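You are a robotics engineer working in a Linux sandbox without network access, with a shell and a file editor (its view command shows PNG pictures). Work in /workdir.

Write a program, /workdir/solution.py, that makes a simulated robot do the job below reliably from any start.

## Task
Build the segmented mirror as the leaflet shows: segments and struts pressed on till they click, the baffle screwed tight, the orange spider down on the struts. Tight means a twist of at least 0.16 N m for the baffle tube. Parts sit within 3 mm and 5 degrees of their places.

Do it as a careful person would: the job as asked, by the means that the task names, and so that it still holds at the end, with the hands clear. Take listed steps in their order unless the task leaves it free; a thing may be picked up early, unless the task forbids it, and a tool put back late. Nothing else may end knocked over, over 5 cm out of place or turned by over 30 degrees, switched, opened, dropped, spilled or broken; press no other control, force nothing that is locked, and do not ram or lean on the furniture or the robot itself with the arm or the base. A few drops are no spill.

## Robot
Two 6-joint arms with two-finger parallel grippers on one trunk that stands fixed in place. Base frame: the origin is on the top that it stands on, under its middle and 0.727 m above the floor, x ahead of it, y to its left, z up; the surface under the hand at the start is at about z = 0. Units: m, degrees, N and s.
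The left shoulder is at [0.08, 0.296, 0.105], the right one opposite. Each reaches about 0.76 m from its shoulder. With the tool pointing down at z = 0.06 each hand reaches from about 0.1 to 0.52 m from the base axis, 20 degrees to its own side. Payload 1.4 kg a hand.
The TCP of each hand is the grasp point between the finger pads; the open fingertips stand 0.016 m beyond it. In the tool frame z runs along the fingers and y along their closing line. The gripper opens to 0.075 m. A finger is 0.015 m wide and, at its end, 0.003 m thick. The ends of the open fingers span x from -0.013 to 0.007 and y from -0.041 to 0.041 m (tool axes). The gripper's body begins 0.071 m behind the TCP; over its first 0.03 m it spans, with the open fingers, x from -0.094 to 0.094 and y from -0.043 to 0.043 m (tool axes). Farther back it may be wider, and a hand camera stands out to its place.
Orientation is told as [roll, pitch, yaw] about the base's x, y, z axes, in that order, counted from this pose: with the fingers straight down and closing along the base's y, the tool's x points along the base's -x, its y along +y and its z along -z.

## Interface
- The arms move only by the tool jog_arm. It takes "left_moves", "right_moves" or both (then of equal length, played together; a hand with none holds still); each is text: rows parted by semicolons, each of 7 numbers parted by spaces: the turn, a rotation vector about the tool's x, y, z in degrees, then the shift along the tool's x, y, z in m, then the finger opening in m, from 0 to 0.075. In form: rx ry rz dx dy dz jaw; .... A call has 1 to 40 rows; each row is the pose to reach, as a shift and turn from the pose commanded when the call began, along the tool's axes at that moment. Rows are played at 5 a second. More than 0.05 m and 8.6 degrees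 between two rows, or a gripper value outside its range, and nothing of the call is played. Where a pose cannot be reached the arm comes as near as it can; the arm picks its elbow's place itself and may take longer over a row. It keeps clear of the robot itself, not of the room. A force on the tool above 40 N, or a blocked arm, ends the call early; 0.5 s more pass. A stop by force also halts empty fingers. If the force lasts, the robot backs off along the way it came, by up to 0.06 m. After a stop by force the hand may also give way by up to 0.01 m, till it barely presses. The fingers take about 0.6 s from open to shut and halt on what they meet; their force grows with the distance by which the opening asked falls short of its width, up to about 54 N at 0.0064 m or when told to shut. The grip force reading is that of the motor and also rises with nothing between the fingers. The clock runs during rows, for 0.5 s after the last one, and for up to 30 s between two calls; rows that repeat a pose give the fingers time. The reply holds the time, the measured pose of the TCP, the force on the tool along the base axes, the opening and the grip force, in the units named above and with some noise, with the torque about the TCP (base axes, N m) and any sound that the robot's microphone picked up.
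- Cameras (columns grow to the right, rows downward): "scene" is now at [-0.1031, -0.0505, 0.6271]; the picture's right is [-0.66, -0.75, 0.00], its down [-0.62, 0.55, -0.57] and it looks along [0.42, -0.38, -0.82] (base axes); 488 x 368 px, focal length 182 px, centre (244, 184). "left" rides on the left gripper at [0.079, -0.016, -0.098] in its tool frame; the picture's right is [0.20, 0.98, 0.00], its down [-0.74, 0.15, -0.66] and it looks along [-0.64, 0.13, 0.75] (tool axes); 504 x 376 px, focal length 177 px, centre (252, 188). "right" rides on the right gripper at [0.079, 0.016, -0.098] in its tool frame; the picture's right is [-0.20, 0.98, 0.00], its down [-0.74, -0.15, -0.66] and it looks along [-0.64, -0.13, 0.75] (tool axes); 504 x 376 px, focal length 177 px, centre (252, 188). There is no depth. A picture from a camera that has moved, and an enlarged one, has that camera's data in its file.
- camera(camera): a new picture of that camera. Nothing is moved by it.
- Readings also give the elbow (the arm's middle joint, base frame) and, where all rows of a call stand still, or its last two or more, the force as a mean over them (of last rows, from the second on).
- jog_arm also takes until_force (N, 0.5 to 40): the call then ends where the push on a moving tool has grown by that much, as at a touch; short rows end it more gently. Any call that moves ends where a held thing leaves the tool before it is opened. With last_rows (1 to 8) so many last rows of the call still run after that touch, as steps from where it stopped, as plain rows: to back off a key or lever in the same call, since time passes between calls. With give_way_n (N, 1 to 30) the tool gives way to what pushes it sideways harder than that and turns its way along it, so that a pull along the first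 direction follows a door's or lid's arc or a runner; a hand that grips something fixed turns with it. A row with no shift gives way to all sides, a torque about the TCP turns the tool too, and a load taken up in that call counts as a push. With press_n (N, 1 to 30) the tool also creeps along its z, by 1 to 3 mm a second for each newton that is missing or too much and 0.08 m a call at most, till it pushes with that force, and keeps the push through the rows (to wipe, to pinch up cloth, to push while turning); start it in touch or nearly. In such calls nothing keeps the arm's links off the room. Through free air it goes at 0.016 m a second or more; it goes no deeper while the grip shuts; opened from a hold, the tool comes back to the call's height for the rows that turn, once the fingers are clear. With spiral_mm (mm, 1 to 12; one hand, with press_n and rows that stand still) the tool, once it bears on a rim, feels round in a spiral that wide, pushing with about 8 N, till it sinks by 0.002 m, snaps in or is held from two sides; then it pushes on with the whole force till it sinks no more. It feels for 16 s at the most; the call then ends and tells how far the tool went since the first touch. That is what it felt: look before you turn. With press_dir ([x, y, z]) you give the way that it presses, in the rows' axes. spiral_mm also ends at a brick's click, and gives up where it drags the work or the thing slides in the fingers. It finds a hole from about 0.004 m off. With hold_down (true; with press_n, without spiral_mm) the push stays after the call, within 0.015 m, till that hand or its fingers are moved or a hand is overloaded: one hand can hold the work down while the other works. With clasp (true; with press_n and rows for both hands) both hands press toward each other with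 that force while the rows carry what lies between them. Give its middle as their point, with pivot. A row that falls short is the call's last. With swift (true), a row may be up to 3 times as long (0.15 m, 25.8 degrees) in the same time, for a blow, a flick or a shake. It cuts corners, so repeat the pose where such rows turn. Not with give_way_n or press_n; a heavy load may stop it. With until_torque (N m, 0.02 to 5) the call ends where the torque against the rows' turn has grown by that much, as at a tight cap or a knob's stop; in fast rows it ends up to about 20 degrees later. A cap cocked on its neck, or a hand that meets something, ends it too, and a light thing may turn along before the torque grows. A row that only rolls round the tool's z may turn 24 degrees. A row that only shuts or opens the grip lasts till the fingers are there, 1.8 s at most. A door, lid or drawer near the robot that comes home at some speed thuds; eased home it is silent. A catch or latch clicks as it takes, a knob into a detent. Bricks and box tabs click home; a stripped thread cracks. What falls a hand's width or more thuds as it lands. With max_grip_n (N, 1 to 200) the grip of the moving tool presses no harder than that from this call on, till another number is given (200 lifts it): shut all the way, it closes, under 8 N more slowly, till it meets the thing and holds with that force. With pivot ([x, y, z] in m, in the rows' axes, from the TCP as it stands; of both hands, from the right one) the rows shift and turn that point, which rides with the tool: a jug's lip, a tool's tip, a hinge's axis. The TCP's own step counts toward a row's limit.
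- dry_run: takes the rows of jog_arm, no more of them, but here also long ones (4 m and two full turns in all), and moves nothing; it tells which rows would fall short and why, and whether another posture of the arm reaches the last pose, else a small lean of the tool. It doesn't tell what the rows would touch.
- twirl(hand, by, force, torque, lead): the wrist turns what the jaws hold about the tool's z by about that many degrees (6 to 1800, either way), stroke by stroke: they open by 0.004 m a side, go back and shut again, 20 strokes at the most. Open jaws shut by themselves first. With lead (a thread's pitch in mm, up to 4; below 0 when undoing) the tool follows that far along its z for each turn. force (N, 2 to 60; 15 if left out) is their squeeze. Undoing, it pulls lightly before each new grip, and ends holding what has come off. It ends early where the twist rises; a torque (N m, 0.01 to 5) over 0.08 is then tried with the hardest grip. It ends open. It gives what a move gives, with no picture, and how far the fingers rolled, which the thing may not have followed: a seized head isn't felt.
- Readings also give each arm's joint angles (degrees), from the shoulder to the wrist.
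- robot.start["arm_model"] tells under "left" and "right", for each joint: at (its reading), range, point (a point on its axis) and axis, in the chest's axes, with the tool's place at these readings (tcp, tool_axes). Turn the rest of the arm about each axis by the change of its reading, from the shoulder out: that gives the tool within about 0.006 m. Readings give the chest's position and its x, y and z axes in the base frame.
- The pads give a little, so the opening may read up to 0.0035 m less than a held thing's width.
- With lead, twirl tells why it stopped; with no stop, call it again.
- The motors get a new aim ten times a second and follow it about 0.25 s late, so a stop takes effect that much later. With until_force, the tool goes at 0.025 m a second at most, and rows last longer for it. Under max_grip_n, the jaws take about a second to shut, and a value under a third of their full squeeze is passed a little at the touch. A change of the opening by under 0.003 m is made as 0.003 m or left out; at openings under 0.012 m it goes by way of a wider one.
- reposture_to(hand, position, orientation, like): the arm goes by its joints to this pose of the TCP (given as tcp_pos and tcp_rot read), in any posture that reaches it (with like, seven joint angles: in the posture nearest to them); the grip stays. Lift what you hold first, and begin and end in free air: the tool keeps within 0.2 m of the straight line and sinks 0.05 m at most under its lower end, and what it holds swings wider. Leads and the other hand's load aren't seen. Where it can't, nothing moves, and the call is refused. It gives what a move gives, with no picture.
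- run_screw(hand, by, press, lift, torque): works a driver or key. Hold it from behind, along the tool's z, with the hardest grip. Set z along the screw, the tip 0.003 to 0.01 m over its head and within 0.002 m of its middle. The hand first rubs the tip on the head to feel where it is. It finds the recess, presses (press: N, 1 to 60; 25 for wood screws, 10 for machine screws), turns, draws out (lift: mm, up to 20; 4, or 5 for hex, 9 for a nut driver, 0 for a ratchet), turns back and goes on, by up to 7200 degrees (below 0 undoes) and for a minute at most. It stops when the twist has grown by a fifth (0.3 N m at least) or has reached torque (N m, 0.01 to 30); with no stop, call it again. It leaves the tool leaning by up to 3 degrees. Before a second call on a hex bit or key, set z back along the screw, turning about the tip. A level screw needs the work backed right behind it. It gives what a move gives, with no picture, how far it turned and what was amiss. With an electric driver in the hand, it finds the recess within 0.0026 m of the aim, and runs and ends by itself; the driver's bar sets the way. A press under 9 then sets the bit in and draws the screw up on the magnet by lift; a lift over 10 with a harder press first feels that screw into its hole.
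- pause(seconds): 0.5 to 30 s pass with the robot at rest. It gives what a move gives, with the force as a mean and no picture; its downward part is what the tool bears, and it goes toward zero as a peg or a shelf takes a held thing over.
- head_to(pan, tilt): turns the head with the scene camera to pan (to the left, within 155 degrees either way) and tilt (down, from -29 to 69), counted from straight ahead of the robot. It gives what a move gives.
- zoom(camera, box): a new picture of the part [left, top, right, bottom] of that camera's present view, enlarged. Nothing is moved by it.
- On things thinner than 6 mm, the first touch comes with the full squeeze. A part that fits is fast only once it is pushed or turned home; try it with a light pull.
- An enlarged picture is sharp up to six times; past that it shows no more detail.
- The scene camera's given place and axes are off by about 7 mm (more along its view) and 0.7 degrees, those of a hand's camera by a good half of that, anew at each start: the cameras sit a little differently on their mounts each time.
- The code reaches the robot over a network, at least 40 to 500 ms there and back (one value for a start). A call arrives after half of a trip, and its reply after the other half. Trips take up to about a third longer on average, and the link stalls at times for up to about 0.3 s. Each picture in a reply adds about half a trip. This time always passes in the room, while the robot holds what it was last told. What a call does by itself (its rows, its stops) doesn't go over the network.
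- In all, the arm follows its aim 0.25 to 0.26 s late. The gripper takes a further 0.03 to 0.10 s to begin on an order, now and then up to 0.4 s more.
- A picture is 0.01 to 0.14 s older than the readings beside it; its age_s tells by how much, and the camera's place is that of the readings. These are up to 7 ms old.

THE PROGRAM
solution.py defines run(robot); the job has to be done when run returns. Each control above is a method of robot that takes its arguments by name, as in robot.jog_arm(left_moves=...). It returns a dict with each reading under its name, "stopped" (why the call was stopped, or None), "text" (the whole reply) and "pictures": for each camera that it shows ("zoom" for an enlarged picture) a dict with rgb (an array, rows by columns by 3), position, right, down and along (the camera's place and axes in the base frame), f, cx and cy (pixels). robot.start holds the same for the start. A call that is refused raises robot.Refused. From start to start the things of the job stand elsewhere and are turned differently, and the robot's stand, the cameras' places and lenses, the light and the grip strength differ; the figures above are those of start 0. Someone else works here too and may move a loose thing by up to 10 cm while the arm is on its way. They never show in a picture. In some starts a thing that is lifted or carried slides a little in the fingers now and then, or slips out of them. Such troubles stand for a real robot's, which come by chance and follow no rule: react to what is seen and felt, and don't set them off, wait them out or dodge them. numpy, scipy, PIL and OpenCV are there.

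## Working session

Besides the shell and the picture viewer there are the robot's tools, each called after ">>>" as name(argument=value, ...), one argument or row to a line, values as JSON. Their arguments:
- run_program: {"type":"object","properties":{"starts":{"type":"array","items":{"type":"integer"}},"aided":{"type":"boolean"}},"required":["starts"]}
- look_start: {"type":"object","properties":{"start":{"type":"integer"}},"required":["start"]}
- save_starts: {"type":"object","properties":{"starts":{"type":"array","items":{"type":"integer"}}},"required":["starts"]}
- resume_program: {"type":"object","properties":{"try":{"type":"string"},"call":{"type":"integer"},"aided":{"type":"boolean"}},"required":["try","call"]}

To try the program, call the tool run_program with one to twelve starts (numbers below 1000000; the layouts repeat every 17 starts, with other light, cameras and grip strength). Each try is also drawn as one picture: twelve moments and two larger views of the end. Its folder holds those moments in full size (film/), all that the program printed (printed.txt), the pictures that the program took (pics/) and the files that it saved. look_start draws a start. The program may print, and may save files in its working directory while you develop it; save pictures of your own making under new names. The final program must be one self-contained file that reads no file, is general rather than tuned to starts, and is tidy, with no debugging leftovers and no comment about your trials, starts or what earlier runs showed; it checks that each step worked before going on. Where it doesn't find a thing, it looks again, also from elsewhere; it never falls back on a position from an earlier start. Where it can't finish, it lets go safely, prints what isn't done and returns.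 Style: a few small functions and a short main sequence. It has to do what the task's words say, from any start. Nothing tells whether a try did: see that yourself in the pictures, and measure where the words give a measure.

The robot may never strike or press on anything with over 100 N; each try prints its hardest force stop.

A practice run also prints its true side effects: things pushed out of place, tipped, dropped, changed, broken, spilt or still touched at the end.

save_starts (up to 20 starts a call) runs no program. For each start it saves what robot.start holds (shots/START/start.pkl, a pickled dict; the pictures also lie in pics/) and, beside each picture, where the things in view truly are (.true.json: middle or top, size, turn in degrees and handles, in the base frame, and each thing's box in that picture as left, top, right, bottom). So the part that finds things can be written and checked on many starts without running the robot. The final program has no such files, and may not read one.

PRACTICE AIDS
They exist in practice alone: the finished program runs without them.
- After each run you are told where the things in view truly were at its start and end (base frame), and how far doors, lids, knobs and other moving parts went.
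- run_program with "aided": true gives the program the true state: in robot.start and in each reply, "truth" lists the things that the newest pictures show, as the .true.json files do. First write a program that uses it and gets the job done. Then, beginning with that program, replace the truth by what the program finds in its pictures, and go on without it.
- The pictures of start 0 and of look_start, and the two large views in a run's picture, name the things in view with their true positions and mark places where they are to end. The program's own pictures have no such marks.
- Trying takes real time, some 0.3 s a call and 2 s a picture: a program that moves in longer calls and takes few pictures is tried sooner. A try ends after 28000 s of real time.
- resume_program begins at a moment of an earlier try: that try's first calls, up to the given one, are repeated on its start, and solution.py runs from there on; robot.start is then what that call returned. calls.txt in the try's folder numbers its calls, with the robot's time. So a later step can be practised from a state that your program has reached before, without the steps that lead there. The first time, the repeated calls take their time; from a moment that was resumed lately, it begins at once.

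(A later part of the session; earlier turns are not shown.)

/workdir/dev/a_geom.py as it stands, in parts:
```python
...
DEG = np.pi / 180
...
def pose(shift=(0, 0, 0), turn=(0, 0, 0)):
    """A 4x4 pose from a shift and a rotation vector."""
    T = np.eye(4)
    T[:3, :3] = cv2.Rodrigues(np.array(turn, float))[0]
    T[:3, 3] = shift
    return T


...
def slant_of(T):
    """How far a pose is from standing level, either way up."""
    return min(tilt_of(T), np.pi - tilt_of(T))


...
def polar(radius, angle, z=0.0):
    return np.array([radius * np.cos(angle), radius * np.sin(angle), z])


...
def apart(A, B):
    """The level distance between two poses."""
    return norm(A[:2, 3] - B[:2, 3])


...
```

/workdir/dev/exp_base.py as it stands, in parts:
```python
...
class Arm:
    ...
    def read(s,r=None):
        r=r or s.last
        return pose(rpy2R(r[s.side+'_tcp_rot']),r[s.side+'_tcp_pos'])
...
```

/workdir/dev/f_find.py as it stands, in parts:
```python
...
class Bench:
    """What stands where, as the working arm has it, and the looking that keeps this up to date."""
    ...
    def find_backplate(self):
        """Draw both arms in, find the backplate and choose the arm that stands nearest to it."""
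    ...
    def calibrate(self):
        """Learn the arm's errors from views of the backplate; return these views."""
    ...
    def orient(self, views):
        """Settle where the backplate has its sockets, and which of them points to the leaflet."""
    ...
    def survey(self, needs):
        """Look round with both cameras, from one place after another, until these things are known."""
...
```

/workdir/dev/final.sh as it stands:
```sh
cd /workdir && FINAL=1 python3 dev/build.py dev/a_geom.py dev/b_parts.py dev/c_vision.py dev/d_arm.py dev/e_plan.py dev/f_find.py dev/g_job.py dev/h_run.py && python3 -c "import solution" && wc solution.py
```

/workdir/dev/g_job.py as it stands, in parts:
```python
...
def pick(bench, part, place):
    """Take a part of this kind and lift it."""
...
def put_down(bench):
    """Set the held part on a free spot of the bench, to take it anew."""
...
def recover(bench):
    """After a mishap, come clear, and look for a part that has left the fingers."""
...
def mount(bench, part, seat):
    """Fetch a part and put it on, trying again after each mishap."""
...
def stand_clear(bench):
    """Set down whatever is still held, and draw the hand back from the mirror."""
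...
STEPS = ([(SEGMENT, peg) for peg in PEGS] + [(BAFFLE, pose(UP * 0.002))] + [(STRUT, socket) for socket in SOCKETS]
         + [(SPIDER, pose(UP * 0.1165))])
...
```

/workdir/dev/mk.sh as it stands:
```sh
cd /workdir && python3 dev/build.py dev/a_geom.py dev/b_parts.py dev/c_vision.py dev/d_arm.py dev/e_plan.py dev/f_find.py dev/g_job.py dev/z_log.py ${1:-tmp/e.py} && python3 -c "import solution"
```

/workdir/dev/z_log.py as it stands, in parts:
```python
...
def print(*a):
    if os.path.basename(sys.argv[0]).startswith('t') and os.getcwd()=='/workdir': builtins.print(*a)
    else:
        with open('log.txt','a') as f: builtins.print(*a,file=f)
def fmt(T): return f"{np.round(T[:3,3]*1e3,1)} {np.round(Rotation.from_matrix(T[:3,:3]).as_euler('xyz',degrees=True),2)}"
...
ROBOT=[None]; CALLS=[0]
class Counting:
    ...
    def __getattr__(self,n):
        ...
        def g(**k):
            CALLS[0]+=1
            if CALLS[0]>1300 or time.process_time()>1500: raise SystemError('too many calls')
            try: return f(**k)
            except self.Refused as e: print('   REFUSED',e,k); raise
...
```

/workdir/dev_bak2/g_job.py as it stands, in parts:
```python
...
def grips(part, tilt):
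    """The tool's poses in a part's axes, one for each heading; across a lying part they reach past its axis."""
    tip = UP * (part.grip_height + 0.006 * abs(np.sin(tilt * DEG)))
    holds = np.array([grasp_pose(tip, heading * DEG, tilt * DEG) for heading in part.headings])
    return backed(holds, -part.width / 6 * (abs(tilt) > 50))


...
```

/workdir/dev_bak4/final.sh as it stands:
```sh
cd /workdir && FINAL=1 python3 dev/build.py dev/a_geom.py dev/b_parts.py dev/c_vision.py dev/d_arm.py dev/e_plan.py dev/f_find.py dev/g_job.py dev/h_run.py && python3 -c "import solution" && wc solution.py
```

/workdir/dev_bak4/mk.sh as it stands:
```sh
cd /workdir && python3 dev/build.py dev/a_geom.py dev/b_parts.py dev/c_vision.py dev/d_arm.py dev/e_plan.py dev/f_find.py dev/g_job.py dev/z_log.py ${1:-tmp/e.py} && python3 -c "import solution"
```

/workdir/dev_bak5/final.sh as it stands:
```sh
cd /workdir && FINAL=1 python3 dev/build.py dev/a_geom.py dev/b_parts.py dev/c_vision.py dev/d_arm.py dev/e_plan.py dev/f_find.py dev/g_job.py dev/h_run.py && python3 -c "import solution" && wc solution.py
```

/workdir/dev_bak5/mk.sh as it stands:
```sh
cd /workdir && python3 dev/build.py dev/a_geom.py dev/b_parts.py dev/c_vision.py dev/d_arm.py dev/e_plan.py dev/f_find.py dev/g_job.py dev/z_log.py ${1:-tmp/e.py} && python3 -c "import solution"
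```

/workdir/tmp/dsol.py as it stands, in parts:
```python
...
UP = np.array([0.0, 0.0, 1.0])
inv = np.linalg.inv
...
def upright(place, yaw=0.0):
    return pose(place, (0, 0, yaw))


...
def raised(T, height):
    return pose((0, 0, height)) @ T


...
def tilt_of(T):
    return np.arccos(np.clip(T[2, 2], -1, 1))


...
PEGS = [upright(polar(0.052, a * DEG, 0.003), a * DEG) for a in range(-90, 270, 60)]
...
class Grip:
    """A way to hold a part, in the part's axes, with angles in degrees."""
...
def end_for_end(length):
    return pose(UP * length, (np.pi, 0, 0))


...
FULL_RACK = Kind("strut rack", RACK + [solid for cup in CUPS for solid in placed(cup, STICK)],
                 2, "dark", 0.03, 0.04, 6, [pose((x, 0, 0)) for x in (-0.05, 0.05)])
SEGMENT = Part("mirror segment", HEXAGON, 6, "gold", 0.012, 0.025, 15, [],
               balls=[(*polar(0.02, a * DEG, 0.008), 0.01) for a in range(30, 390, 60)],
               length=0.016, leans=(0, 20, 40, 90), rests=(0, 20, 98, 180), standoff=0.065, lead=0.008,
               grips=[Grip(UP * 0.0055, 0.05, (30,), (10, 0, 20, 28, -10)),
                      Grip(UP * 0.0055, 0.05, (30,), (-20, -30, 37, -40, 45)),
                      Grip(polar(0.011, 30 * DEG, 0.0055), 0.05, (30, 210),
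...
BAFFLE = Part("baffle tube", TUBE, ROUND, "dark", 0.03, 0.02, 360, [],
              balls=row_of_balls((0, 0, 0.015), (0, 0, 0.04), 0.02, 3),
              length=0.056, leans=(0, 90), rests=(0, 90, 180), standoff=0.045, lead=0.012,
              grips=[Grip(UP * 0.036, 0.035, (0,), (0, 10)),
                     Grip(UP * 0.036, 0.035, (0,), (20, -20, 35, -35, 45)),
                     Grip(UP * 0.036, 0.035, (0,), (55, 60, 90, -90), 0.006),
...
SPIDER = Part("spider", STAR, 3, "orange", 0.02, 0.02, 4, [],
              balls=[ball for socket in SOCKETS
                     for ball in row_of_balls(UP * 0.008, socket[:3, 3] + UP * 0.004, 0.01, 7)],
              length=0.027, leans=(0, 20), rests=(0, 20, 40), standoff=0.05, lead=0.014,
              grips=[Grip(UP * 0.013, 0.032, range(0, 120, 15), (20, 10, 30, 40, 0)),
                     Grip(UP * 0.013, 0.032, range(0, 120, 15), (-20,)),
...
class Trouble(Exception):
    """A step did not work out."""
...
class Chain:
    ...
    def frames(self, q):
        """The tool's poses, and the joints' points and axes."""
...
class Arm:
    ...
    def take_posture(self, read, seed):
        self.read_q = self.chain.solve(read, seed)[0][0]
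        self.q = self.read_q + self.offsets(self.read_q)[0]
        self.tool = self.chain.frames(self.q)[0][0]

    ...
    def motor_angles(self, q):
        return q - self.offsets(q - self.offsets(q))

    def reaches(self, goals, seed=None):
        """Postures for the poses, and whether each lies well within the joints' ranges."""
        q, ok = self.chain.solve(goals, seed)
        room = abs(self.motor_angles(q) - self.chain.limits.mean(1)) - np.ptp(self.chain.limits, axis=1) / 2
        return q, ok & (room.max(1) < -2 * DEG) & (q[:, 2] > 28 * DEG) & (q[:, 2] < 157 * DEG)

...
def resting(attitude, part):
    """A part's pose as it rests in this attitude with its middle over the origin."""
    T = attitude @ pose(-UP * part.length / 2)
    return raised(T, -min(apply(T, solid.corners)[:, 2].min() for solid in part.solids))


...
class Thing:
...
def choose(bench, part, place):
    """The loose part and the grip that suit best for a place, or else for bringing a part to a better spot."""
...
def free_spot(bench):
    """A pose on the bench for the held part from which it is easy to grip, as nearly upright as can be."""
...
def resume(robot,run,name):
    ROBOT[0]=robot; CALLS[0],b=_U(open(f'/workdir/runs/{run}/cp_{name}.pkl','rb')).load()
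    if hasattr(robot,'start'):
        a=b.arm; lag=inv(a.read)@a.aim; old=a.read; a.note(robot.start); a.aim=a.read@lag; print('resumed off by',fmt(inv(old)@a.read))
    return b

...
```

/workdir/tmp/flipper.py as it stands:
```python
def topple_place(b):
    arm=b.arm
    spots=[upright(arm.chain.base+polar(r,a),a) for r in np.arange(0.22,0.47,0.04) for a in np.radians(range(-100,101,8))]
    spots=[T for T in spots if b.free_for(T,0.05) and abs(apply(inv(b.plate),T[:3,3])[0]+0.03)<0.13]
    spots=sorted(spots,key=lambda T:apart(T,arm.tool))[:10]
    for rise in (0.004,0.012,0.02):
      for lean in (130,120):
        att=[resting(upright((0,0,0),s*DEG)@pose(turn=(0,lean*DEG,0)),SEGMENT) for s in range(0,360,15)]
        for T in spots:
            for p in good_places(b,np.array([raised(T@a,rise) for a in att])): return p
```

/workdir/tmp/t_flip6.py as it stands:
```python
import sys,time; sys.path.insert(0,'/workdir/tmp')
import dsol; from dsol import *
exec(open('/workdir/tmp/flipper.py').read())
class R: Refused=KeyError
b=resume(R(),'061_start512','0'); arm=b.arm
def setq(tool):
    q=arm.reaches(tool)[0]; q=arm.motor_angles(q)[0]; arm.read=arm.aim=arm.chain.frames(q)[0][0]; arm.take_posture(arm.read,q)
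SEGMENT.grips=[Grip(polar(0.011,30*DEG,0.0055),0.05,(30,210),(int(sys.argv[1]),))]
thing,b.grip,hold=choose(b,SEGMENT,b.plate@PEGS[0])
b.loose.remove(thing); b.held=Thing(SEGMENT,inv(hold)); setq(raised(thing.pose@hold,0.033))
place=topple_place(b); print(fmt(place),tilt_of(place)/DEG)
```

>>> run_program(
  starts=[512,515],
  aided=true,
)

```text
start 512: the program ran to its end; ended at 99 s after 42 calls; force stops 0; side effects: none; picture: runs/066_start512/film.png
truly, at the start (base frame, m): secondary mirror spider middle [0.492, -0.609, 0.014], turned -174.0 degrees; mirror segment middle [0.169, 0.064, 0.008], turned -65.0 degrees; mirror segment middle [0.32, -0.135, 0.008], turned 53.0 degrees; mirror segment middle [0.319, -0.392, 0.008], turned 100.0 degrees; mirror segment middle [0.264, -0.047, 0.008], turned -121.0 degrees; mirror segment middle [0.163, -0.184, 0.008], turned 53.0 degrees; mirror segment middle [0.071, -0.12, 0.008], turned 94.0 degrees; baffle tube middle [0.382, -0.45, 0.028], turned 160.0 degrees; carbon strut middle [0.513, -0.4, 0.069], turned -45.0 degrees; carbon strut middle [0.548, -0.435, 0.069], turned -45.0 degrees; carbon strut middle [0.583, -0.47, 0.069], turned -45.0 degrees
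truly, at the end (base frame, m): secondary mirror spider middle [0.492, -0.609, 0.014], turned -174.0 degrees; mirror segment middle [0.169, 0.064, 0.008], turned -65.0 degrees; mirror segment middle [0.32, -0.135, 0.008], turned 53.0 degrees; mirror segment middle [0.241, -0.331, 0.008], turned 100.0 degrees; mirror segment middle [0.264, -0.047, 0.008], turned -121.0 degrees; mirror segment middle [0.163, -0.184, 0.008], turned 53.0 degrees; mirror segment middle [0.071, -0.12, 0.008], turned 94.0 degrees; baffle tube middle [0.382, -0.45, 0.028], turned 160.0 degrees; carbon strut middle [0.513, -0.4, 0.069], turned -45.0 degrees; carbon strut middle [0.548, -0.435, 0.069], turned -45.0 degrees; carbon strut middle [0.583, -0.47, 0.069], turned -45.0 degrees; leaflet middle [0.62, -0.119, 0.133], turned -45.0 degrees

start 515: the program ran to its end; ended at 78 s after 41 calls; force stops 1, the hardest at 43 N; side effects: none; picture: runs/066_start515/film.png
truly, at the start (base frame, m): secondary mirror spider middle [0.596, 0.358, 0.014], turned 98.0 degrees; mirror segment middle [0.103, 0.162, 0.008], turned -139.0 degrees; mirror segment middle [0.425, 0.162, 0.008], turned -42.0 degrees; mirror segment middle [0.298, -0.048, 0.008], turned 104.0 degrees; mirror segment middle [0.23, 0.198, 0.008], turned 28.0 degrees; mirror segment middle [0.34, 0.103, 0.008], turned -43.0 degrees; mirror segment middle [0.258, 0.045, 0.008], turned 154.0 degrees; baffle tube middle [0.392, 0.516, 0.028], turned -89.0 degrees; carbon strut middle [0.47, 0.442, 0.069], turned 45.0 degrees; carbon strut middle [0.506, 0.477, 0.069], turned 45.0 degrees; carbon strut middle [0.541, 0.513, 0.069], turned 45.0 degrees; leaflet middle [0.224, 0.578, 0.133],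 turned 48.0 degrees
truly, at the end (base frame, m): secondary mirror spider middle [0.596, 0.358, 0.014], turned 98.0 degrees; mirror segment middle [0.103, 0.162, 0.008], turned -139.0 degrees; mirror segment middle [0.425, 0.162, 0.008], turned -42.0 degrees; mirror segment middle [0.298, -0.048, 0.008], turned 104.0 degrees; mirror segment middle [0.23, 0.198, 0.008], turned 28.0 degrees; mirror segment middle [0.34, 0.103, 0.008], turned -43.0 degrees; mirror segment middle [0.258, 0.045, 0.008], turned 154.0 degrees; baffle tube middle [0.392, 0.516, 0.028], turned -89.0 degrees; carbon strut middle [0.47, 0.442, 0.069], turned 45.0 degrees; carbon strut middle [0.506, 0.477, 0.069], turned 45.0 degrees; carbon strut middle [0.541, 0.513, 0.069], turned 45.0 degrees; coil shield middle [-0.085, -0.184, 0.01], turned 45.0 degrees; valve core middle [-0.156, -0.24, 0.046], turned 45.0 degrees; leaflet middle [0.224, 0.578, 0.133], turned 48.0 degrees
```

```bash
cd /workdir; cp tmp/final_v4.py solution.py; for r in $(ls -d runs/* | tail -2); do echo == $r; grep -v "lower \[\|fallen\|press\|plate\| baffle tube \| strut rack \|^    mirror segment\| spider " $r/log.txt | cut -c1-200 | tail -70; done
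```

```text
== runs/066_start512
    fingers [ 1.8 -0.9  3.3] [ 0.  0. -0.] 0.7555416983147475 0.7908745247153722
    parity [1496, 1178]
    leaflet [253.4 -51.8 -29. ] [  0.   0. -90.] 0.36587635811169705 359.6564599872903 [7, 10, 40, 47, 89, 132]
  choose mirror segment [ 314.  -391.7    0.1] [-0.37 -0.21 40.97] tilt -48 score -2.18
    locate [-8.  13.6  0.1] [0.39 0.16 8.  ] 0.0 0.0 0.0
== checkpoint seek1 call 42 clock 98.7
FAILED the mirror segment was not where it had been
== runs/066_start515
    fingers [ 1.2 -1.4 -3.6] [ 0.  0. -0.] 0.7535981502501323 0.7343750000017094
    parity [1582, 1249]
    leaflet [ 247.6 -102.7  -29. ] [  0.   0. -90.] 0.3604908270677696 167.62823456642926 [14, 16, 19, 23, 26, 60]
  choose mirror segment [244.6 197.2  -0. ] [ 0.03  0.03 28.05] tilt -48 score -2.14
    locate [ 0.3 -1.   1.7] [-0.03 -0.03 -0.44] 0.97 114.99999999493062 0.96
    locate [0.4 0.8 0.1] [0.   0.   0.42] 0.97 110.9999999947552 0.96
   . 76.3 tool [227.7 171.7  33. ] [  -0.28   46.51 -122.35] F [-2.  -1.3  7.3] w 0.064 0.1 ['stopped in row 6 (left hand): the force on the tool passed its limit at 43 N (the readings are from after 
FAILED the hand was stopped on its way to the mirror segment
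```

```bash
cd /workdir; sed -i 's/for rise in (0.004,0.012,0.02):/for rise in (0.004,0.012,0.02,0.03,0.04):/; s/for lean in (130,120):/for lean in (130,122,115):/' tmp/flipper.py; (timeout 100 python3 tmp/t_flip6.py 52 2>&1 | tail -2) & (timeout 100 python3 tmp/t_flip6.py -37 2>&1 | tail -2); wait; timeout 100 python3 tmp/t_flip6.py -42 2>&1 | tail -2
```

```text
                                   ~^^^^^^
TypeError: 'NoneType' object is not subscriptable
                                   ~^^^^^^
TypeError: 'NoneType' object is not subscriptable
  choose mirror segment [  64.3 -119.9    0.1] [ 0.19 -0.58 34.8 ] tilt -42 score -1.81
[ 43.1 126.7  49.2] [180.  65. 107.] 115.0
```

```bash
cd /workdir; cat > tmp/e_flip.py <<'EOF'
def retry(b):
    for _ in range(4):
        try: return pick(b,SEGMENT,b.plate@PEGS[0])
        except Trouble as t:
            print('setup:',t); recover(b)
            if b.held: return
    raise Trouble('setup pick')
def run(robot):
    global VERB, easy_to_take, wrong_way_round; VERB=False
    robot=ROBOT[0]=Counting(robot); b=None
    try:
        b=Bench(robot)
        b.find_backplate(); b.orient(b.calibrate())
        b.survey({FULL_RACK:1,SEGMENT:6,BAFFLE:1,SPIDER:1})
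        other=copy.copy(SEGMENT); G,Rs,easy,wrong=SEGMENT.grips,SEGMENT.rests,easy_to_take,wrong_way_round
        SEGMENT.grips=[G[0].__class__(G[0].tip,0.05,(30,),(90,)),Grip(polar(0.011,30*DEG,0.0055),0.05,(30,210),(52,))]
        STEP=[]; 
        SEGMENT.grips=SEGMENT.grips[1:]
        retry(b); SEGMENT.grips=G
        for t in b.loose:
            if t.kind is SEGMENT: t.kind=other
        SEGMENT.rests=(98,)
        def e2(bench,part,place):
            STEP.append(place); return easy(bench,part,place@end_for_end(0.016))
        easy_to_take=e2; put_down(b); easy_to_take=easy; SEGMENT.rests=Rs
        wrong_way_round=lambda *a: False
        for t in b.loose:
            if t.kind is SEGMENT and t.pose[:3,2]@STEP[-1][:3,2]>0: t.pose=t.pose@end_for_end(0.016)
        print('=== on its side; call',CALLS[0],[fmt(t.pose) for t in b.loose if t.kind is SEGMENT])
        retry(b); put_down(b)
        wrong_way_round=wrong
        print('=== laid; call',CALLS[0],[fmt(t.pose) for t in b.loose if t.kind is SEGMENT])
        mount(b,*STEPS[0]); print('=== mounted; call',CALLS[0]); stand_clear(b)
    except Trouble as t: print('FAILED',t)
EOF
sed -i 's/CALLS\[0\]>1300/CALLS[0]>360/' dev/z_log.py; sh dev/mk.sh tmp/e_flip.py; sed -i 's/CALLS\[0\]>360/CALLS[0]>1300/' dev/z_log.py
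```

```text
(no output)
```

>>> run_program(
  starts=[512,520],
  aided=true,
)

```text
start 512: the program ran to its end; ended at 96 s after 46 calls; force stops 0; side effects: sm segment0 is still touched; picture: runs/067_start512/film.png
truly, at the start (base frame, m): secondary mirror spider middle [0.492, -0.609, 0.014], turned -174.0 degrees; mirror segment middle [0.169, 0.064, 0.008], turned -65.0 degrees; mirror segment middle [0.32, -0.135, 0.008], turned 53.0 degrees; mirror segment middle [0.319, -0.392, 0.008], turned 100.0 degrees; mirror segment middle [0.264, -0.047, 0.008], turned -121.0 degrees; mirror segment middle [0.163, -0.184, 0.008], turned 53.0 degrees; mirror segment middle [0.071, -0.12, 0.008], turned 94.0 degrees; baffle tube middle [0.382, -0.45, 0.028], turned 160.0 degrees; carbon strut middle [0.513, -0.4, 0.069], turned -45.0 degrees; carbon strut middle [0.548, -0.435, 0.069], turned -45.0 degrees; carbon strut middle [0.583, -0.47, 0.069], turned -45.0 degrees
truly, at the end (base frame, m): secondary mirror spider middle [0.492, -0.609, 0.014], turned -174.0 degrees; mirror segment middle [0.168, 0.063, 0.039], turned -65.0 degrees; mirror segment middle [0.163, -0.184, 0.008], turned 53.0 degrees; mirror segment middle [0.071, -0.12, 0.008], turned 94.0 degrees; carbon strut middle [0.513, -0.4, 0.069], turned -45.0 degrees; carbon strut middle [0.548, -0.435, 0.069], turned -45.0 degrees; carbon strut middle [0.583, -0.47, 0.069], turned -45.0 degrees

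start 520: the program ran to its end; ended at 99 s after 59 calls; force stops 0; side effects: sm segment0 is still touched; picture: runs/067_start520/film.png
truly, at the start (base frame, m): secondary mirror spider middle [0.449, -0.553, 0.014], turned 127.0 degrees; mirror segment middle [0.252, -0.096, 0.008], turned -103.0 degrees; mirror segment middle [0.23, -0.285, 0.008], turned 178.0 degrees; mirror segment middle [0.278, -0.372, 0.008], turned -39.0 degrees; mirror segment middle [0.151, -0.194, 0.008], turned -141.0 degrees; mirror segment middle [-0.002, -0.198, 0.008], turned 76.0 degrees; mirror segment middle [0.179, -0.002, 0.008], turned -91.0 degrees; baffle tube middle [0.239, -0.447, 0.028], turned 36.0 degrees; carbon strut middle [0.477, -0.364, 0.069], turned -45.0 degrees; carbon strut middle [0.513, -0.4, 0.069], turned -45.0 degrees; carbon strut middle [0.548, -0.435, 0.069], turned -45.0 degrees; leaflet middle [0.57, -0.152, 0.133], turned -50.0 degrees
truly, at the end (base frame, m): secondary mirror spider middle [0.449, -0.553, 0.014], turned 127.0 degrees; mirror segment middle [0.252, -0.097, 0.039], turned -103.0 degrees; mirror segment middle [0.23, -0.285, 0.008], turned 178.0 degrees; mirror segment middle [0.278, -0.372, 0.008], turned -39.0 degrees; mirror segment middle [0.151, -0.194, 0.008], turned -141.0 degrees; mirror segment middle [-0.002, -0.198, 0.008], turned 76.0 degrees; mirror segment middle [0.179, -0.002, 0.008], turned -91.0 degrees; baffle tube middle [0.239, -0.447, 0.028], turned 36.0 degrees; carbon strut middle [0.477, -0.364, 0.069], turned -45.0 degrees; carbon strut middle [0.513, -0.4, 0.069], turned -45.0 degrees; carbon strut middle [0.548, -0.435, 0.069], turned -45.0 degrees; leaflet middle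 [0.57, -0.152, 0.133], turned -50.0 degrees
```

```bash
cd /workdir; cp tmp/final_v4.py solution.py; for r in $(ls -d runs/* | tail -2); do echo == $r; grep -v "lower \[\|fallen\|press\|plate\| baffle tube \| strut rack \|^    mirror segment\| spider " $r/log.txt | cut -c1-200 | tail -70; done
```

```text
== runs/067_start512
    fingers [ 1.8 -0.9  3.3] [ 0.  0. -0.] 0.7634402160559376 0.7642585551338962
    parity [1402, 1124]
    leaflet [253.5 -51.9 -29. ] [  0.   0. -90.] 0.3626390955212678 355.7489526692162 [6, 10, 37, 49, 92, 129]
  choose mirror segment [160.9  64.4  -0. ] [-0.16 -0.13 -4.27] tilt 52 score 1.04
    locate [-0.1  2.3  6.4] [0.16 0.13 0.27] 0.9 110.99999999408848 0.96
    locate [ 0.5 -0.1  0.3] [ 0.    0.   -0.27] 0.89 103.9999999926857 0.94
    held 0 [ 1.4 -0.1 -0.6] [-0.56 -0.45  0.12] 0.91 115.99999999427678 [102, 99, 90, 80] 
FAILED there is no spot to put the mirror segment down
== runs/067_start520
    fingers [-0.7  2.7 -2.8] [ 0.  0. -0.] 0.8971176897324159 0.783783783786884
    parity [1419, 1133]
    leaflet [191.1 -91.5 -29. ] [  0.   0. -98.] 0.30008635375453885 298.285835601375 [6, 11, 18, 18, 31, 90]
  choose mirror segment [ 254.6 -102.4    0.2] [-0.23 -0.58 16.93] tilt 52 score 0.02
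    locate [1.1 1.1 1.9] [ 0.22  0.58 -0.52] 0.96 108.99999999152088 0.97
    locate [ 0.3 -1.1  0.4] [0.   0.   0.24] 0.99 105.99999999116307 0.9
    held 1 [ 1.2 -0.2 -0.6] [-0.47  0.02  0.35] 0.87 102.99999999362038 [85, 87, 77, 69] 
FAILED there is no spot to put the mirror segment down
```

```bash
cd /workdir; cat > tmp/t_flip7.py <<'EOF'
import sys,time; sys.path.insert(0,'/workdir/tmp')
import dsol; from dsol import *
class R: Refused=KeyError
b=resume(R(),'061_start512','0'); arm=b.arm
def setq(tool):
    q=arm.reaches(tool)[0]; q=arm.motor_angles(q)[0]; arm.read=arm.aim=arm.chain.frames(q)[0][0]; arm.take_posture(arm.read,q)
G,Rs,easy=SEGMENT.grips,SEGMENT.rests,dsol.easy_to_take
other=copy.copy(SEGMENT)
def take():
    thing,b.grip,hold=choose(b,SEGMENT,b.plate@PEGS[0])
    b.loose.remove(thing); b.held=Thing(SEGMENT,inv(hold)); setq(raised(thing.pose@hold,0.033))
SEGMENT.grips=[Grip(polar(0.011,30*DEG,0.0055),0.05,(30,210),(52,))]; take(); SEGMENT.grips=G
for t in b.loose:
    if t.kind is SEGMENT: t.kind=other
SEGMENT.rests=(98,); dsol.easy_to_take=lambda *a: True
place=free_spot(b); print('side',fmt(place)); SEGMENT.rests=Rs; dsol.easy_to_take=easy
T=place@pose(UP*0.008); 
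side=resting(upright((0,0,0),0)@pose(turn=Rotation.from_matrix(place[:3,:3]).as_rotvec()),SEGMENT)
b.held=None; b.loose.append(Thing(SEGMENT,place@end_for_end(0.016),(1,)))
for k in range(4):
    take(); place=free_spot(b); print('  spot',fmt(place),'lean',round(tilt_of(place)/DEG))
    b.held=None; b.loose.append(Thing(SEGMENT,place,(1,)))
    if tilt_of(place)<30*DEG: break
EOF
time timeout 100 python3 tmp/t_flip7.py 2>&1 | tail -12
```

```text
  choose mirror segment [161.2  65.    0.2] [-0.03 -0.23 -4.38] tilt 52 score 1.03
Traceback (most recent call last):
  File "/workdir/tmp/t_flip7.py", line 16, in <module>
    place=free_spot(b); print('side',fmt(place)); SEGMENT.rests=Rs; dsol.easy_to_take=easy
  File "/workdir/tmp/dsol.py", line 1383, in free_spot
    raise Trouble(f"there is no spot to put the {part.name} down")
dsol.Trouble: there is no spot to put the mirror segment down
real	0m1.651s
user	0m2.106s
sys	0m0.081s
```

```bash
cd /workdir; python3 - <<'EOF'
p='tmp/t_flip7.py'; s=open(p).read()
s=s.replace("def take():","for t in sorted([t for t in b.loose if t.kind is SEGMENT],key=lambda t: abs(apart(t.pose,pose(b.arm.chain.base))-0.3))[1:]: t.kind=other\ndef take():")
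open(p,'w').write(s)
EOF
time timeout 100 python3 tmp/t_flip7.py 2>&1 | tail -12
```

```text
  choose mirror segment [ 314.1 -133.5    0.2] [-0.4  -0.14 53.24] tilt 52 score 0.24
side [ 255.9 -204.4   26.8] [  99.22   29.68 -162.41]
  choose mirror segment [ 252.4 -189.    24.6] [ -80.78   29.68 -162.41] tilt 37 score -3.36
  spot [ 302.6 -123.7    0. ] [  0.   0. -84.] lean 0
real	0m1.664s
user	0m2.131s
sys	0m0.076s
```

```bash
cd /workdir; cat > tmp/e_flip.py <<'EOF'
def retry(b):
    for _ in range(4):
        try: return pick(b,SEGMENT,b.plate@PEGS[0])
        except Trouble as t:
            print('setup:',t); recover(b)
            if b.held: return
    raise Trouble('setup pick')
def run(robot):
    global VERB, easy_to_take, wrong_way_round; VERB=False
    robot=ROBOT[0]=Counting(robot); b=None
    try:
        b=Bench(robot)
        b.find_backplate(); b.orient(b.calibrate())
        b.survey({FULL_RACK:1,SEGMENT:6,BAFFLE:1,SPIDER:1})
        other=copy.copy(SEGMENT); G,Rs,easy,wrong=SEGMENT.grips,SEGMENT.rests,easy_to_take,wrong_way_round
        for t in sorted([t for t in b.loose if t.kind is SEGMENT],key=lambda t: abs(apart(t.pose,pose(b.arm.chain.base))-0.3))[1:]: t.kind=other
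        SEGMENT.grips=[Grip(polar(0.011,30*DEG,0.0055),0.05,(30,210),(52,))]
        retry(b); SEGMENT.grips=G
        SEGMENT.rests=(98,); STEP=[]
        easy_to_take=lambda bench,part,place: STEP.append(place) or True
        put_down(b); easy_to_take=easy; SEGMENT.rests=Rs
        wrong_way_round=lambda *a: False
        for t in b.loose:
            if t.kind is SEGMENT and t.pose[:3,2]@STEP[-1][:3,2]>0: t.pose=t.pose@end_for_end(0.016)
        print('=== on its side; call',CALLS[0],[fmt(t.pose) for t in b.loose if t.kind is SEGMENT])
        for _ in range(3):
            retry(b); put_down(b)
            if all(slant_of(t.pose)<0.3 for t in b.loose if t.kind is SEGMENT): break
        wrong_way_round=wrong
        print('=== laid; call',CALLS[0],[fmt(t.pose) for t in b.loose if t.kind is SEGMENT])
        mount(b,*STEPS[0]); print('=== mounted; call',CALLS[0]); stand_clear(b)
    except Trouble as t: print('FAILED',t)
EOF
sed -i 's/CALLS\[0\]>1300/CALLS[0]>340/' dev/z_log.py; sh dev/mk.sh tmp/e_flip.py; sed -i 's/CALLS\[0\]>340/CALLS[0]>1300/' dev/z_log.py
```

```text
(no output)
```

>>> run_program(
  starts=[512],
  aided=true,
)

```text
start 512: the program ran to its end; ended at 244 s after 145 calls; force stops 0; side effects: none; picture: runs/068_start512/film.png
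truly, at the start (base frame, m): secondary mirror spider middle [0.492, -0.609, 0.014], turned -174.0 degrees; mirror segment middle [0.169, 0.064, 0.008], turned -65.0 degrees; mirror segment middle [0.32, -0.135, 0.008], turned 53.0 degrees; mirror segment middle [0.319, -0.392, 0.008], turned 100.0 degrees; mirror segment middle [0.264, -0.047, 0.008], turned -121.0 degrees; mirror segment middle [0.163, -0.184, 0.008], turned 53.0 degrees; mirror segment middle [0.071, -0.12, 0.008], turned 94.0 degrees; baffle tube middle [0.382, -0.45, 0.028], turned 160.0 degrees; carbon strut middle [0.513, -0.4, 0.069], turned -45.0 degrees; carbon strut middle [0.548, -0.435, 0.069], turned -45.0 degrees; carbon strut middle [0.583, -0.47, 0.069], turned -45.0 degrees
truly, at the end (base frame, m): secondary mirror spider middle [0.492, -0.609, 0.014], turned -174.0 degrees; mirror segment middle [0.169, 0.064, 0.008], turned -65.0 degrees; mirror segment middle [0.447, -0.291, 0.04], turned 135.0 degrees; mirror segment middle [0.319, -0.392, 0.008], turned 100.0 degrees; mirror segment middle [0.264, -0.047, 0.008], turned -121.0 degrees; mirror segment middle [0.163, -0.184, 0.008], turned 53.0 degrees; mirror segment middle [0.071, -0.12, 0.008], turned 94.0 degrees; coil shield middle [-0.113, 0.156, 0.01], turned -45.0 degrees; valve core middle [-0.17, 0.226, 0.046], turned -45.0 degrees
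```

```bash
cd /workdir; cp tmp/final_v4.py solution.py; for r in $(ls -d runs/* | tail -1); do echo == $r; grep -v "lower \[\|fallen\|press\|plate\| baffle tube \| strut rack \|^    mirror segment\| spider " $r/log.txt | cut -c1-200 | tail -80; done
```

```text
== runs/068_start512
    fingers [ 1.8 -0.9  3.3] [ 0.  0. -0.] 0.7562740859463892 0.7756653992396236
    parity [1423, 1111]
    leaflet [253.4 -51.8 -29. ] [  0.   0. -90.] 0.36157146200406515 354.7016041889038 [7, 10, 37, 46, 90, 128]
  choose mirror segment [ 314.  -133.5    0.2] [-0.07 -0.36 -6.72] tilt 52 score 0.26
    locate [-1.5  2.8  0.9] [0.07 0.36 0.09] 0.94 116.9999999947608 0.95
    locate [ 1.2 -1.4  0.7] [ 0.    0.   -0.32] 0.82 97.99999999513959 0.77
    held 3 [ 0.5 -0.6 -0.1] [-0.44  1.6   0.08] 0.89 117.99999999421199 [62, 64, 63, 84] SLID
  put_down [ 273.1 -154.6   26.8] [-180.   82.  -69.]
    held 1 [-0.2 -0.   0.1] [-0.13  0.05  0.3 ] 0.98 127.99999999285743 [123, 125, 113, 98] 
== checkpoint seek1 call 64 clock 127.1
=== on its side; call 64 ['[ 275.9 -170.6   -0.9] [ 0.   0.  96.5]']
  choose mirror segment [ 275.9 -170.6   -0.9] [ 0.   0.  96.5] tilt 10 score 1.27
    locate [-0.3  0.8  1.2] [0.   0.   0.02] 0.93 124.99999999499639 0.94
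    locate [0.4 0.9 0.1] [0.   0.   0.08] 0.86 114.99999999535207 0.97
    held 0 [ 0.1 -0.4 -0.6] [-0.41 -0.08 -0.03] 0.87 131.99999999536175 [115, 115, 101, 102] 
  put_down [ 270.2 -147.2    0. ] [  0.   0. 136.]
    held 1 [ 0. -0.  0.] [-0.12 -0.05 -0.08] 0.89 133.99999999275337 [119, 119, 107, 108] 
== checkpoint seek2 call 95 clock 176.2
=== laid; call 95 ['[ 271.3 -146.6   -0.4] [ 0.    0.   15.54]']
  choose mirror segment [ 271.3 -146.6   -0.4] [ 0.    0.   15.54] tilt 10 score 1.3
    locate [-1.3 -0.7  1.7] [0.   0.   0.33] 0.97 129.99999999484925 0.97
    ends nan 0.8628568
    locate [-0.8  1.1 -0. ] [0.   0.   0.28] 1.0 133.99999999465422 0.97
    ends nan 0.6336896
    held 0 [ 0.1 -0.4  0.1] [-0.39 -0.06 -0.09] 0.94 141.99999999240373 [134, 134, 120, 109] 
    held 1 [ 0. -0.  0.] [-0.22 -0.07 -0.02] 0.91 124.99999999239635 [111, 113, 102, 98] 
    held 1 [-0.  0.  0.] [ 0.08 -0.06  0.13] 0.87 121.99999999256063 [104, 106, 95, 90] 
    held 0 [ 0.  -0.  -0.1] [ 0.   -0.05 -0.12] 0.90 127.99999999248854 [115, 109, 98, 94] 
   . 234.4 tool [ 437.8 -287.7   50.8] [ -0.53  -9.09 -14.39] F [-1.9  0.  17.1] w 0.0495 56.9 ['heard: snap']
=== mounted; call 144
```

```bash
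cd /workdir; sh dev/final.sh; cmp solution.py tmp/final_v4.py && echo same; grep -n "open(\|pickle\|truth\|#dbg\|#dev" solution.py | head; sed -n 1,22p solution.py; tail -22 solution.py
```

```text
 1594  9761 77341 solution.py
same
"""Builds the segmented mirror with the arm that stands nearest to its backplate.

Every part is found in pictures by fitting its outline, is measured again in the fingers,
and is then set on its place as the hand camera sees it. Lengths are in metres.
"""
import copy
import itertools
import re
from dataclasses import dataclass

import cv2
import numpy as np
from scipy import ndimage
from scipy.optimize import least_squares
from scipy.spatial import ConvexHull
from scipy.spatial.transform import Rotation

DEG = np.pi / 180
UP = np.array([0.0, 0.0, 1.0])
inv = np.linalg.inv
norm = np.linalg.norm

         + [(SPIDER, pose(UP * 0.1165))])


def run(robot):
    bench, steps = Bench(robot), list(STEPS)
    try:
        bench.find_backplate()
        bench.orient(bench.calibrate())
        bench.survey({FULL_RACK: 1, SEGMENT: 6, BAFFLE: 1, SPIDER: 1})
        if bench.rack is None:
            raise Trouble("the strut rack was not found")
        while steps:
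            mount(bench, *steps[0])
            steps.pop(0)
        print("The mirror is built.")
    except (Trouble, robot.Refused) as trouble:
        print(f"Stopped: {trouble}. Not done:", ", ".join(part.name for part, _ in steps))
    if bench.arm:
        try:
            stand_clear(bench)
        except (Trouble, robot.Refused) as trouble:
            print(f"The hand is not clear: {trouble}.")
```

>>> run_program(
  starts=[529,530],
)

```text
start 529: the program ran to its end; ended at 815 s after 525 calls; force stops 0; side effects: none; picture: runs/069_start529/film.png
truly, at the start (base frame, m): secondary mirror spider middle [0.492, -0.609, 0.014], turned -174.0 degrees; mirror segment middle [0.169, 0.064, 0.008], turned -65.0 degrees; mirror segment middle [0.32, -0.135, 0.008], turned 53.0 degrees; mirror segment middle [0.319, -0.392, 0.008], turned 100.0 degrees; mirror segment middle [0.264, -0.047, 0.008], turned -121.0 degrees; mirror segment middle [0.163, -0.184, 0.008], turned 53.0 degrees; mirror segment middle [0.071, -0.12, 0.008], turned 94.0 degrees; baffle tube middle [0.382, -0.45, 0.028], turned 160.0 degrees; carbon strut middle [0.513, -0.4, 0.069], turned -45.0 degrees; carbon strut middle [0.548, -0.435, 0.069], turned -45.0 degrees; carbon strut middle [0.583, -0.47, 0.069], turned -45.0 degrees
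truly, at the end (base frame, m): secondary mirror spider middle [0.416, -0.276, 0.159], turned -165.0 degrees; mirror segment middle [0.447, -0.291, 0.04], turned -165.0 degrees; mirror segment middle [0.36, -0.268, 0.04], turned 15.0 degrees; mirror segment middle [0.373, -0.218, 0.04], turned -165.0 degrees; mirror segment middle [0.46, -0.241, 0.04], turned -105.0 degrees; mirror segment middle [0.397, -0.305, 0.04], turned 15.0 degrees; mirror segment middle [0.424, -0.204, 0.04], turned 15.0 degrees; baffle tube middle [0.41, -0.255, 0.056], turned 173.0 degrees; carbon strut middle [0.474, -0.191, 0.094], turned 1.0 degrees; carbon strut middle [0.323, -0.231, 0.094], turned -15.0 degrees; carbon strut middle [0.433, -0.341, 0.094], turned -30.0 degrees; coil shield middle [-0.113, 0.156, 0.01], turned -45.0 degrees; valve core middle [-0.17, 0.226, 0.046], turned -45.0 degrees
The mirror is built.

start 530: the program ran to its end; ended at 753 s after 533 calls; force stops 0; side effects: none; picture: runs/069_start530/film.png
truly, at the start (base frame, m): secondary mirror spider middle [0.191, -0.715, 0.014], turned -8.0 degrees; mirror segment middle [0.167, -0.164, 0.008], turned 172.0 degrees; mirror segment middle [0.295, -0.195, 0.008], turned 156.0 degrees; mirror segment middle [0.159, -0.063, 0.008], turned -59.0 degrees; mirror segment middle [0.253, -0.041, 0.008], turned -63.0 degrees; mirror segment middle [0.064, -0.11, 0.008], turned -33.0 degrees; mirror segment middle [0.223, 0.055, 0.008], turned -10.0 degrees; baffle tube middle [0.35, -0.524, 0.028], turned 15.0 degrees; carbon strut middle [0.23, -0.495, 0.069], turned -90.0 degrees; carbon strut middle [0.23, -0.545, 0.069], turned -90.0 degrees; carbon strut middle [0.23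, -0.595, 0.069], turned -90.0 degrees; leaflet middle [0.5, -0.387, 0.133], turned -88.0 degrees; coil shield middle [0.18, 0.34, 0.01], turned -90.0 degrees
truly, at the end (base frame, m): secondary mirror spider middle [0.249, -0.301, 0.159], turned 30.0 degrees; mirror segment middle [0.305, -0.346, 0.04], turned 150.0 degrees; mirror segment middle [0.215, -0.346, 0.04], turned 30.0 degrees; mirror segment middle [0.215, -0.294, 0.04], turned -90.0 degrees; mirror segment middle [0.305, -0.294, 0.04], turned -30.0 degrees; mirror segment middle [0.26, -0.268, 0.04], turned -90.0 degrees; mirror segment middle [0.26, -0.372, 0.04], turned -90.0 degrees; baffle tube middle [0.26, -0.32, 0.056], turned 82.0 degrees; carbon strut middle [0.35, -0.32, 0.094], turned -78.0 degrees; carbon strut middle [0.215, -0.242, 0.094], turned -45.0 degrees; carbon strut middle [0.215, -0.398, 0.094], turned -60.0 degrees; coil shield middle [0.18, 0.34, 0.01], turned -90.0 degrees; valve core middle [0.19, 0.43, 0.046], turned -90.0 degrees; leaflet middle [0.5, -0.387, 0.133], turned -88.0 degrees
The mirror is built.
```

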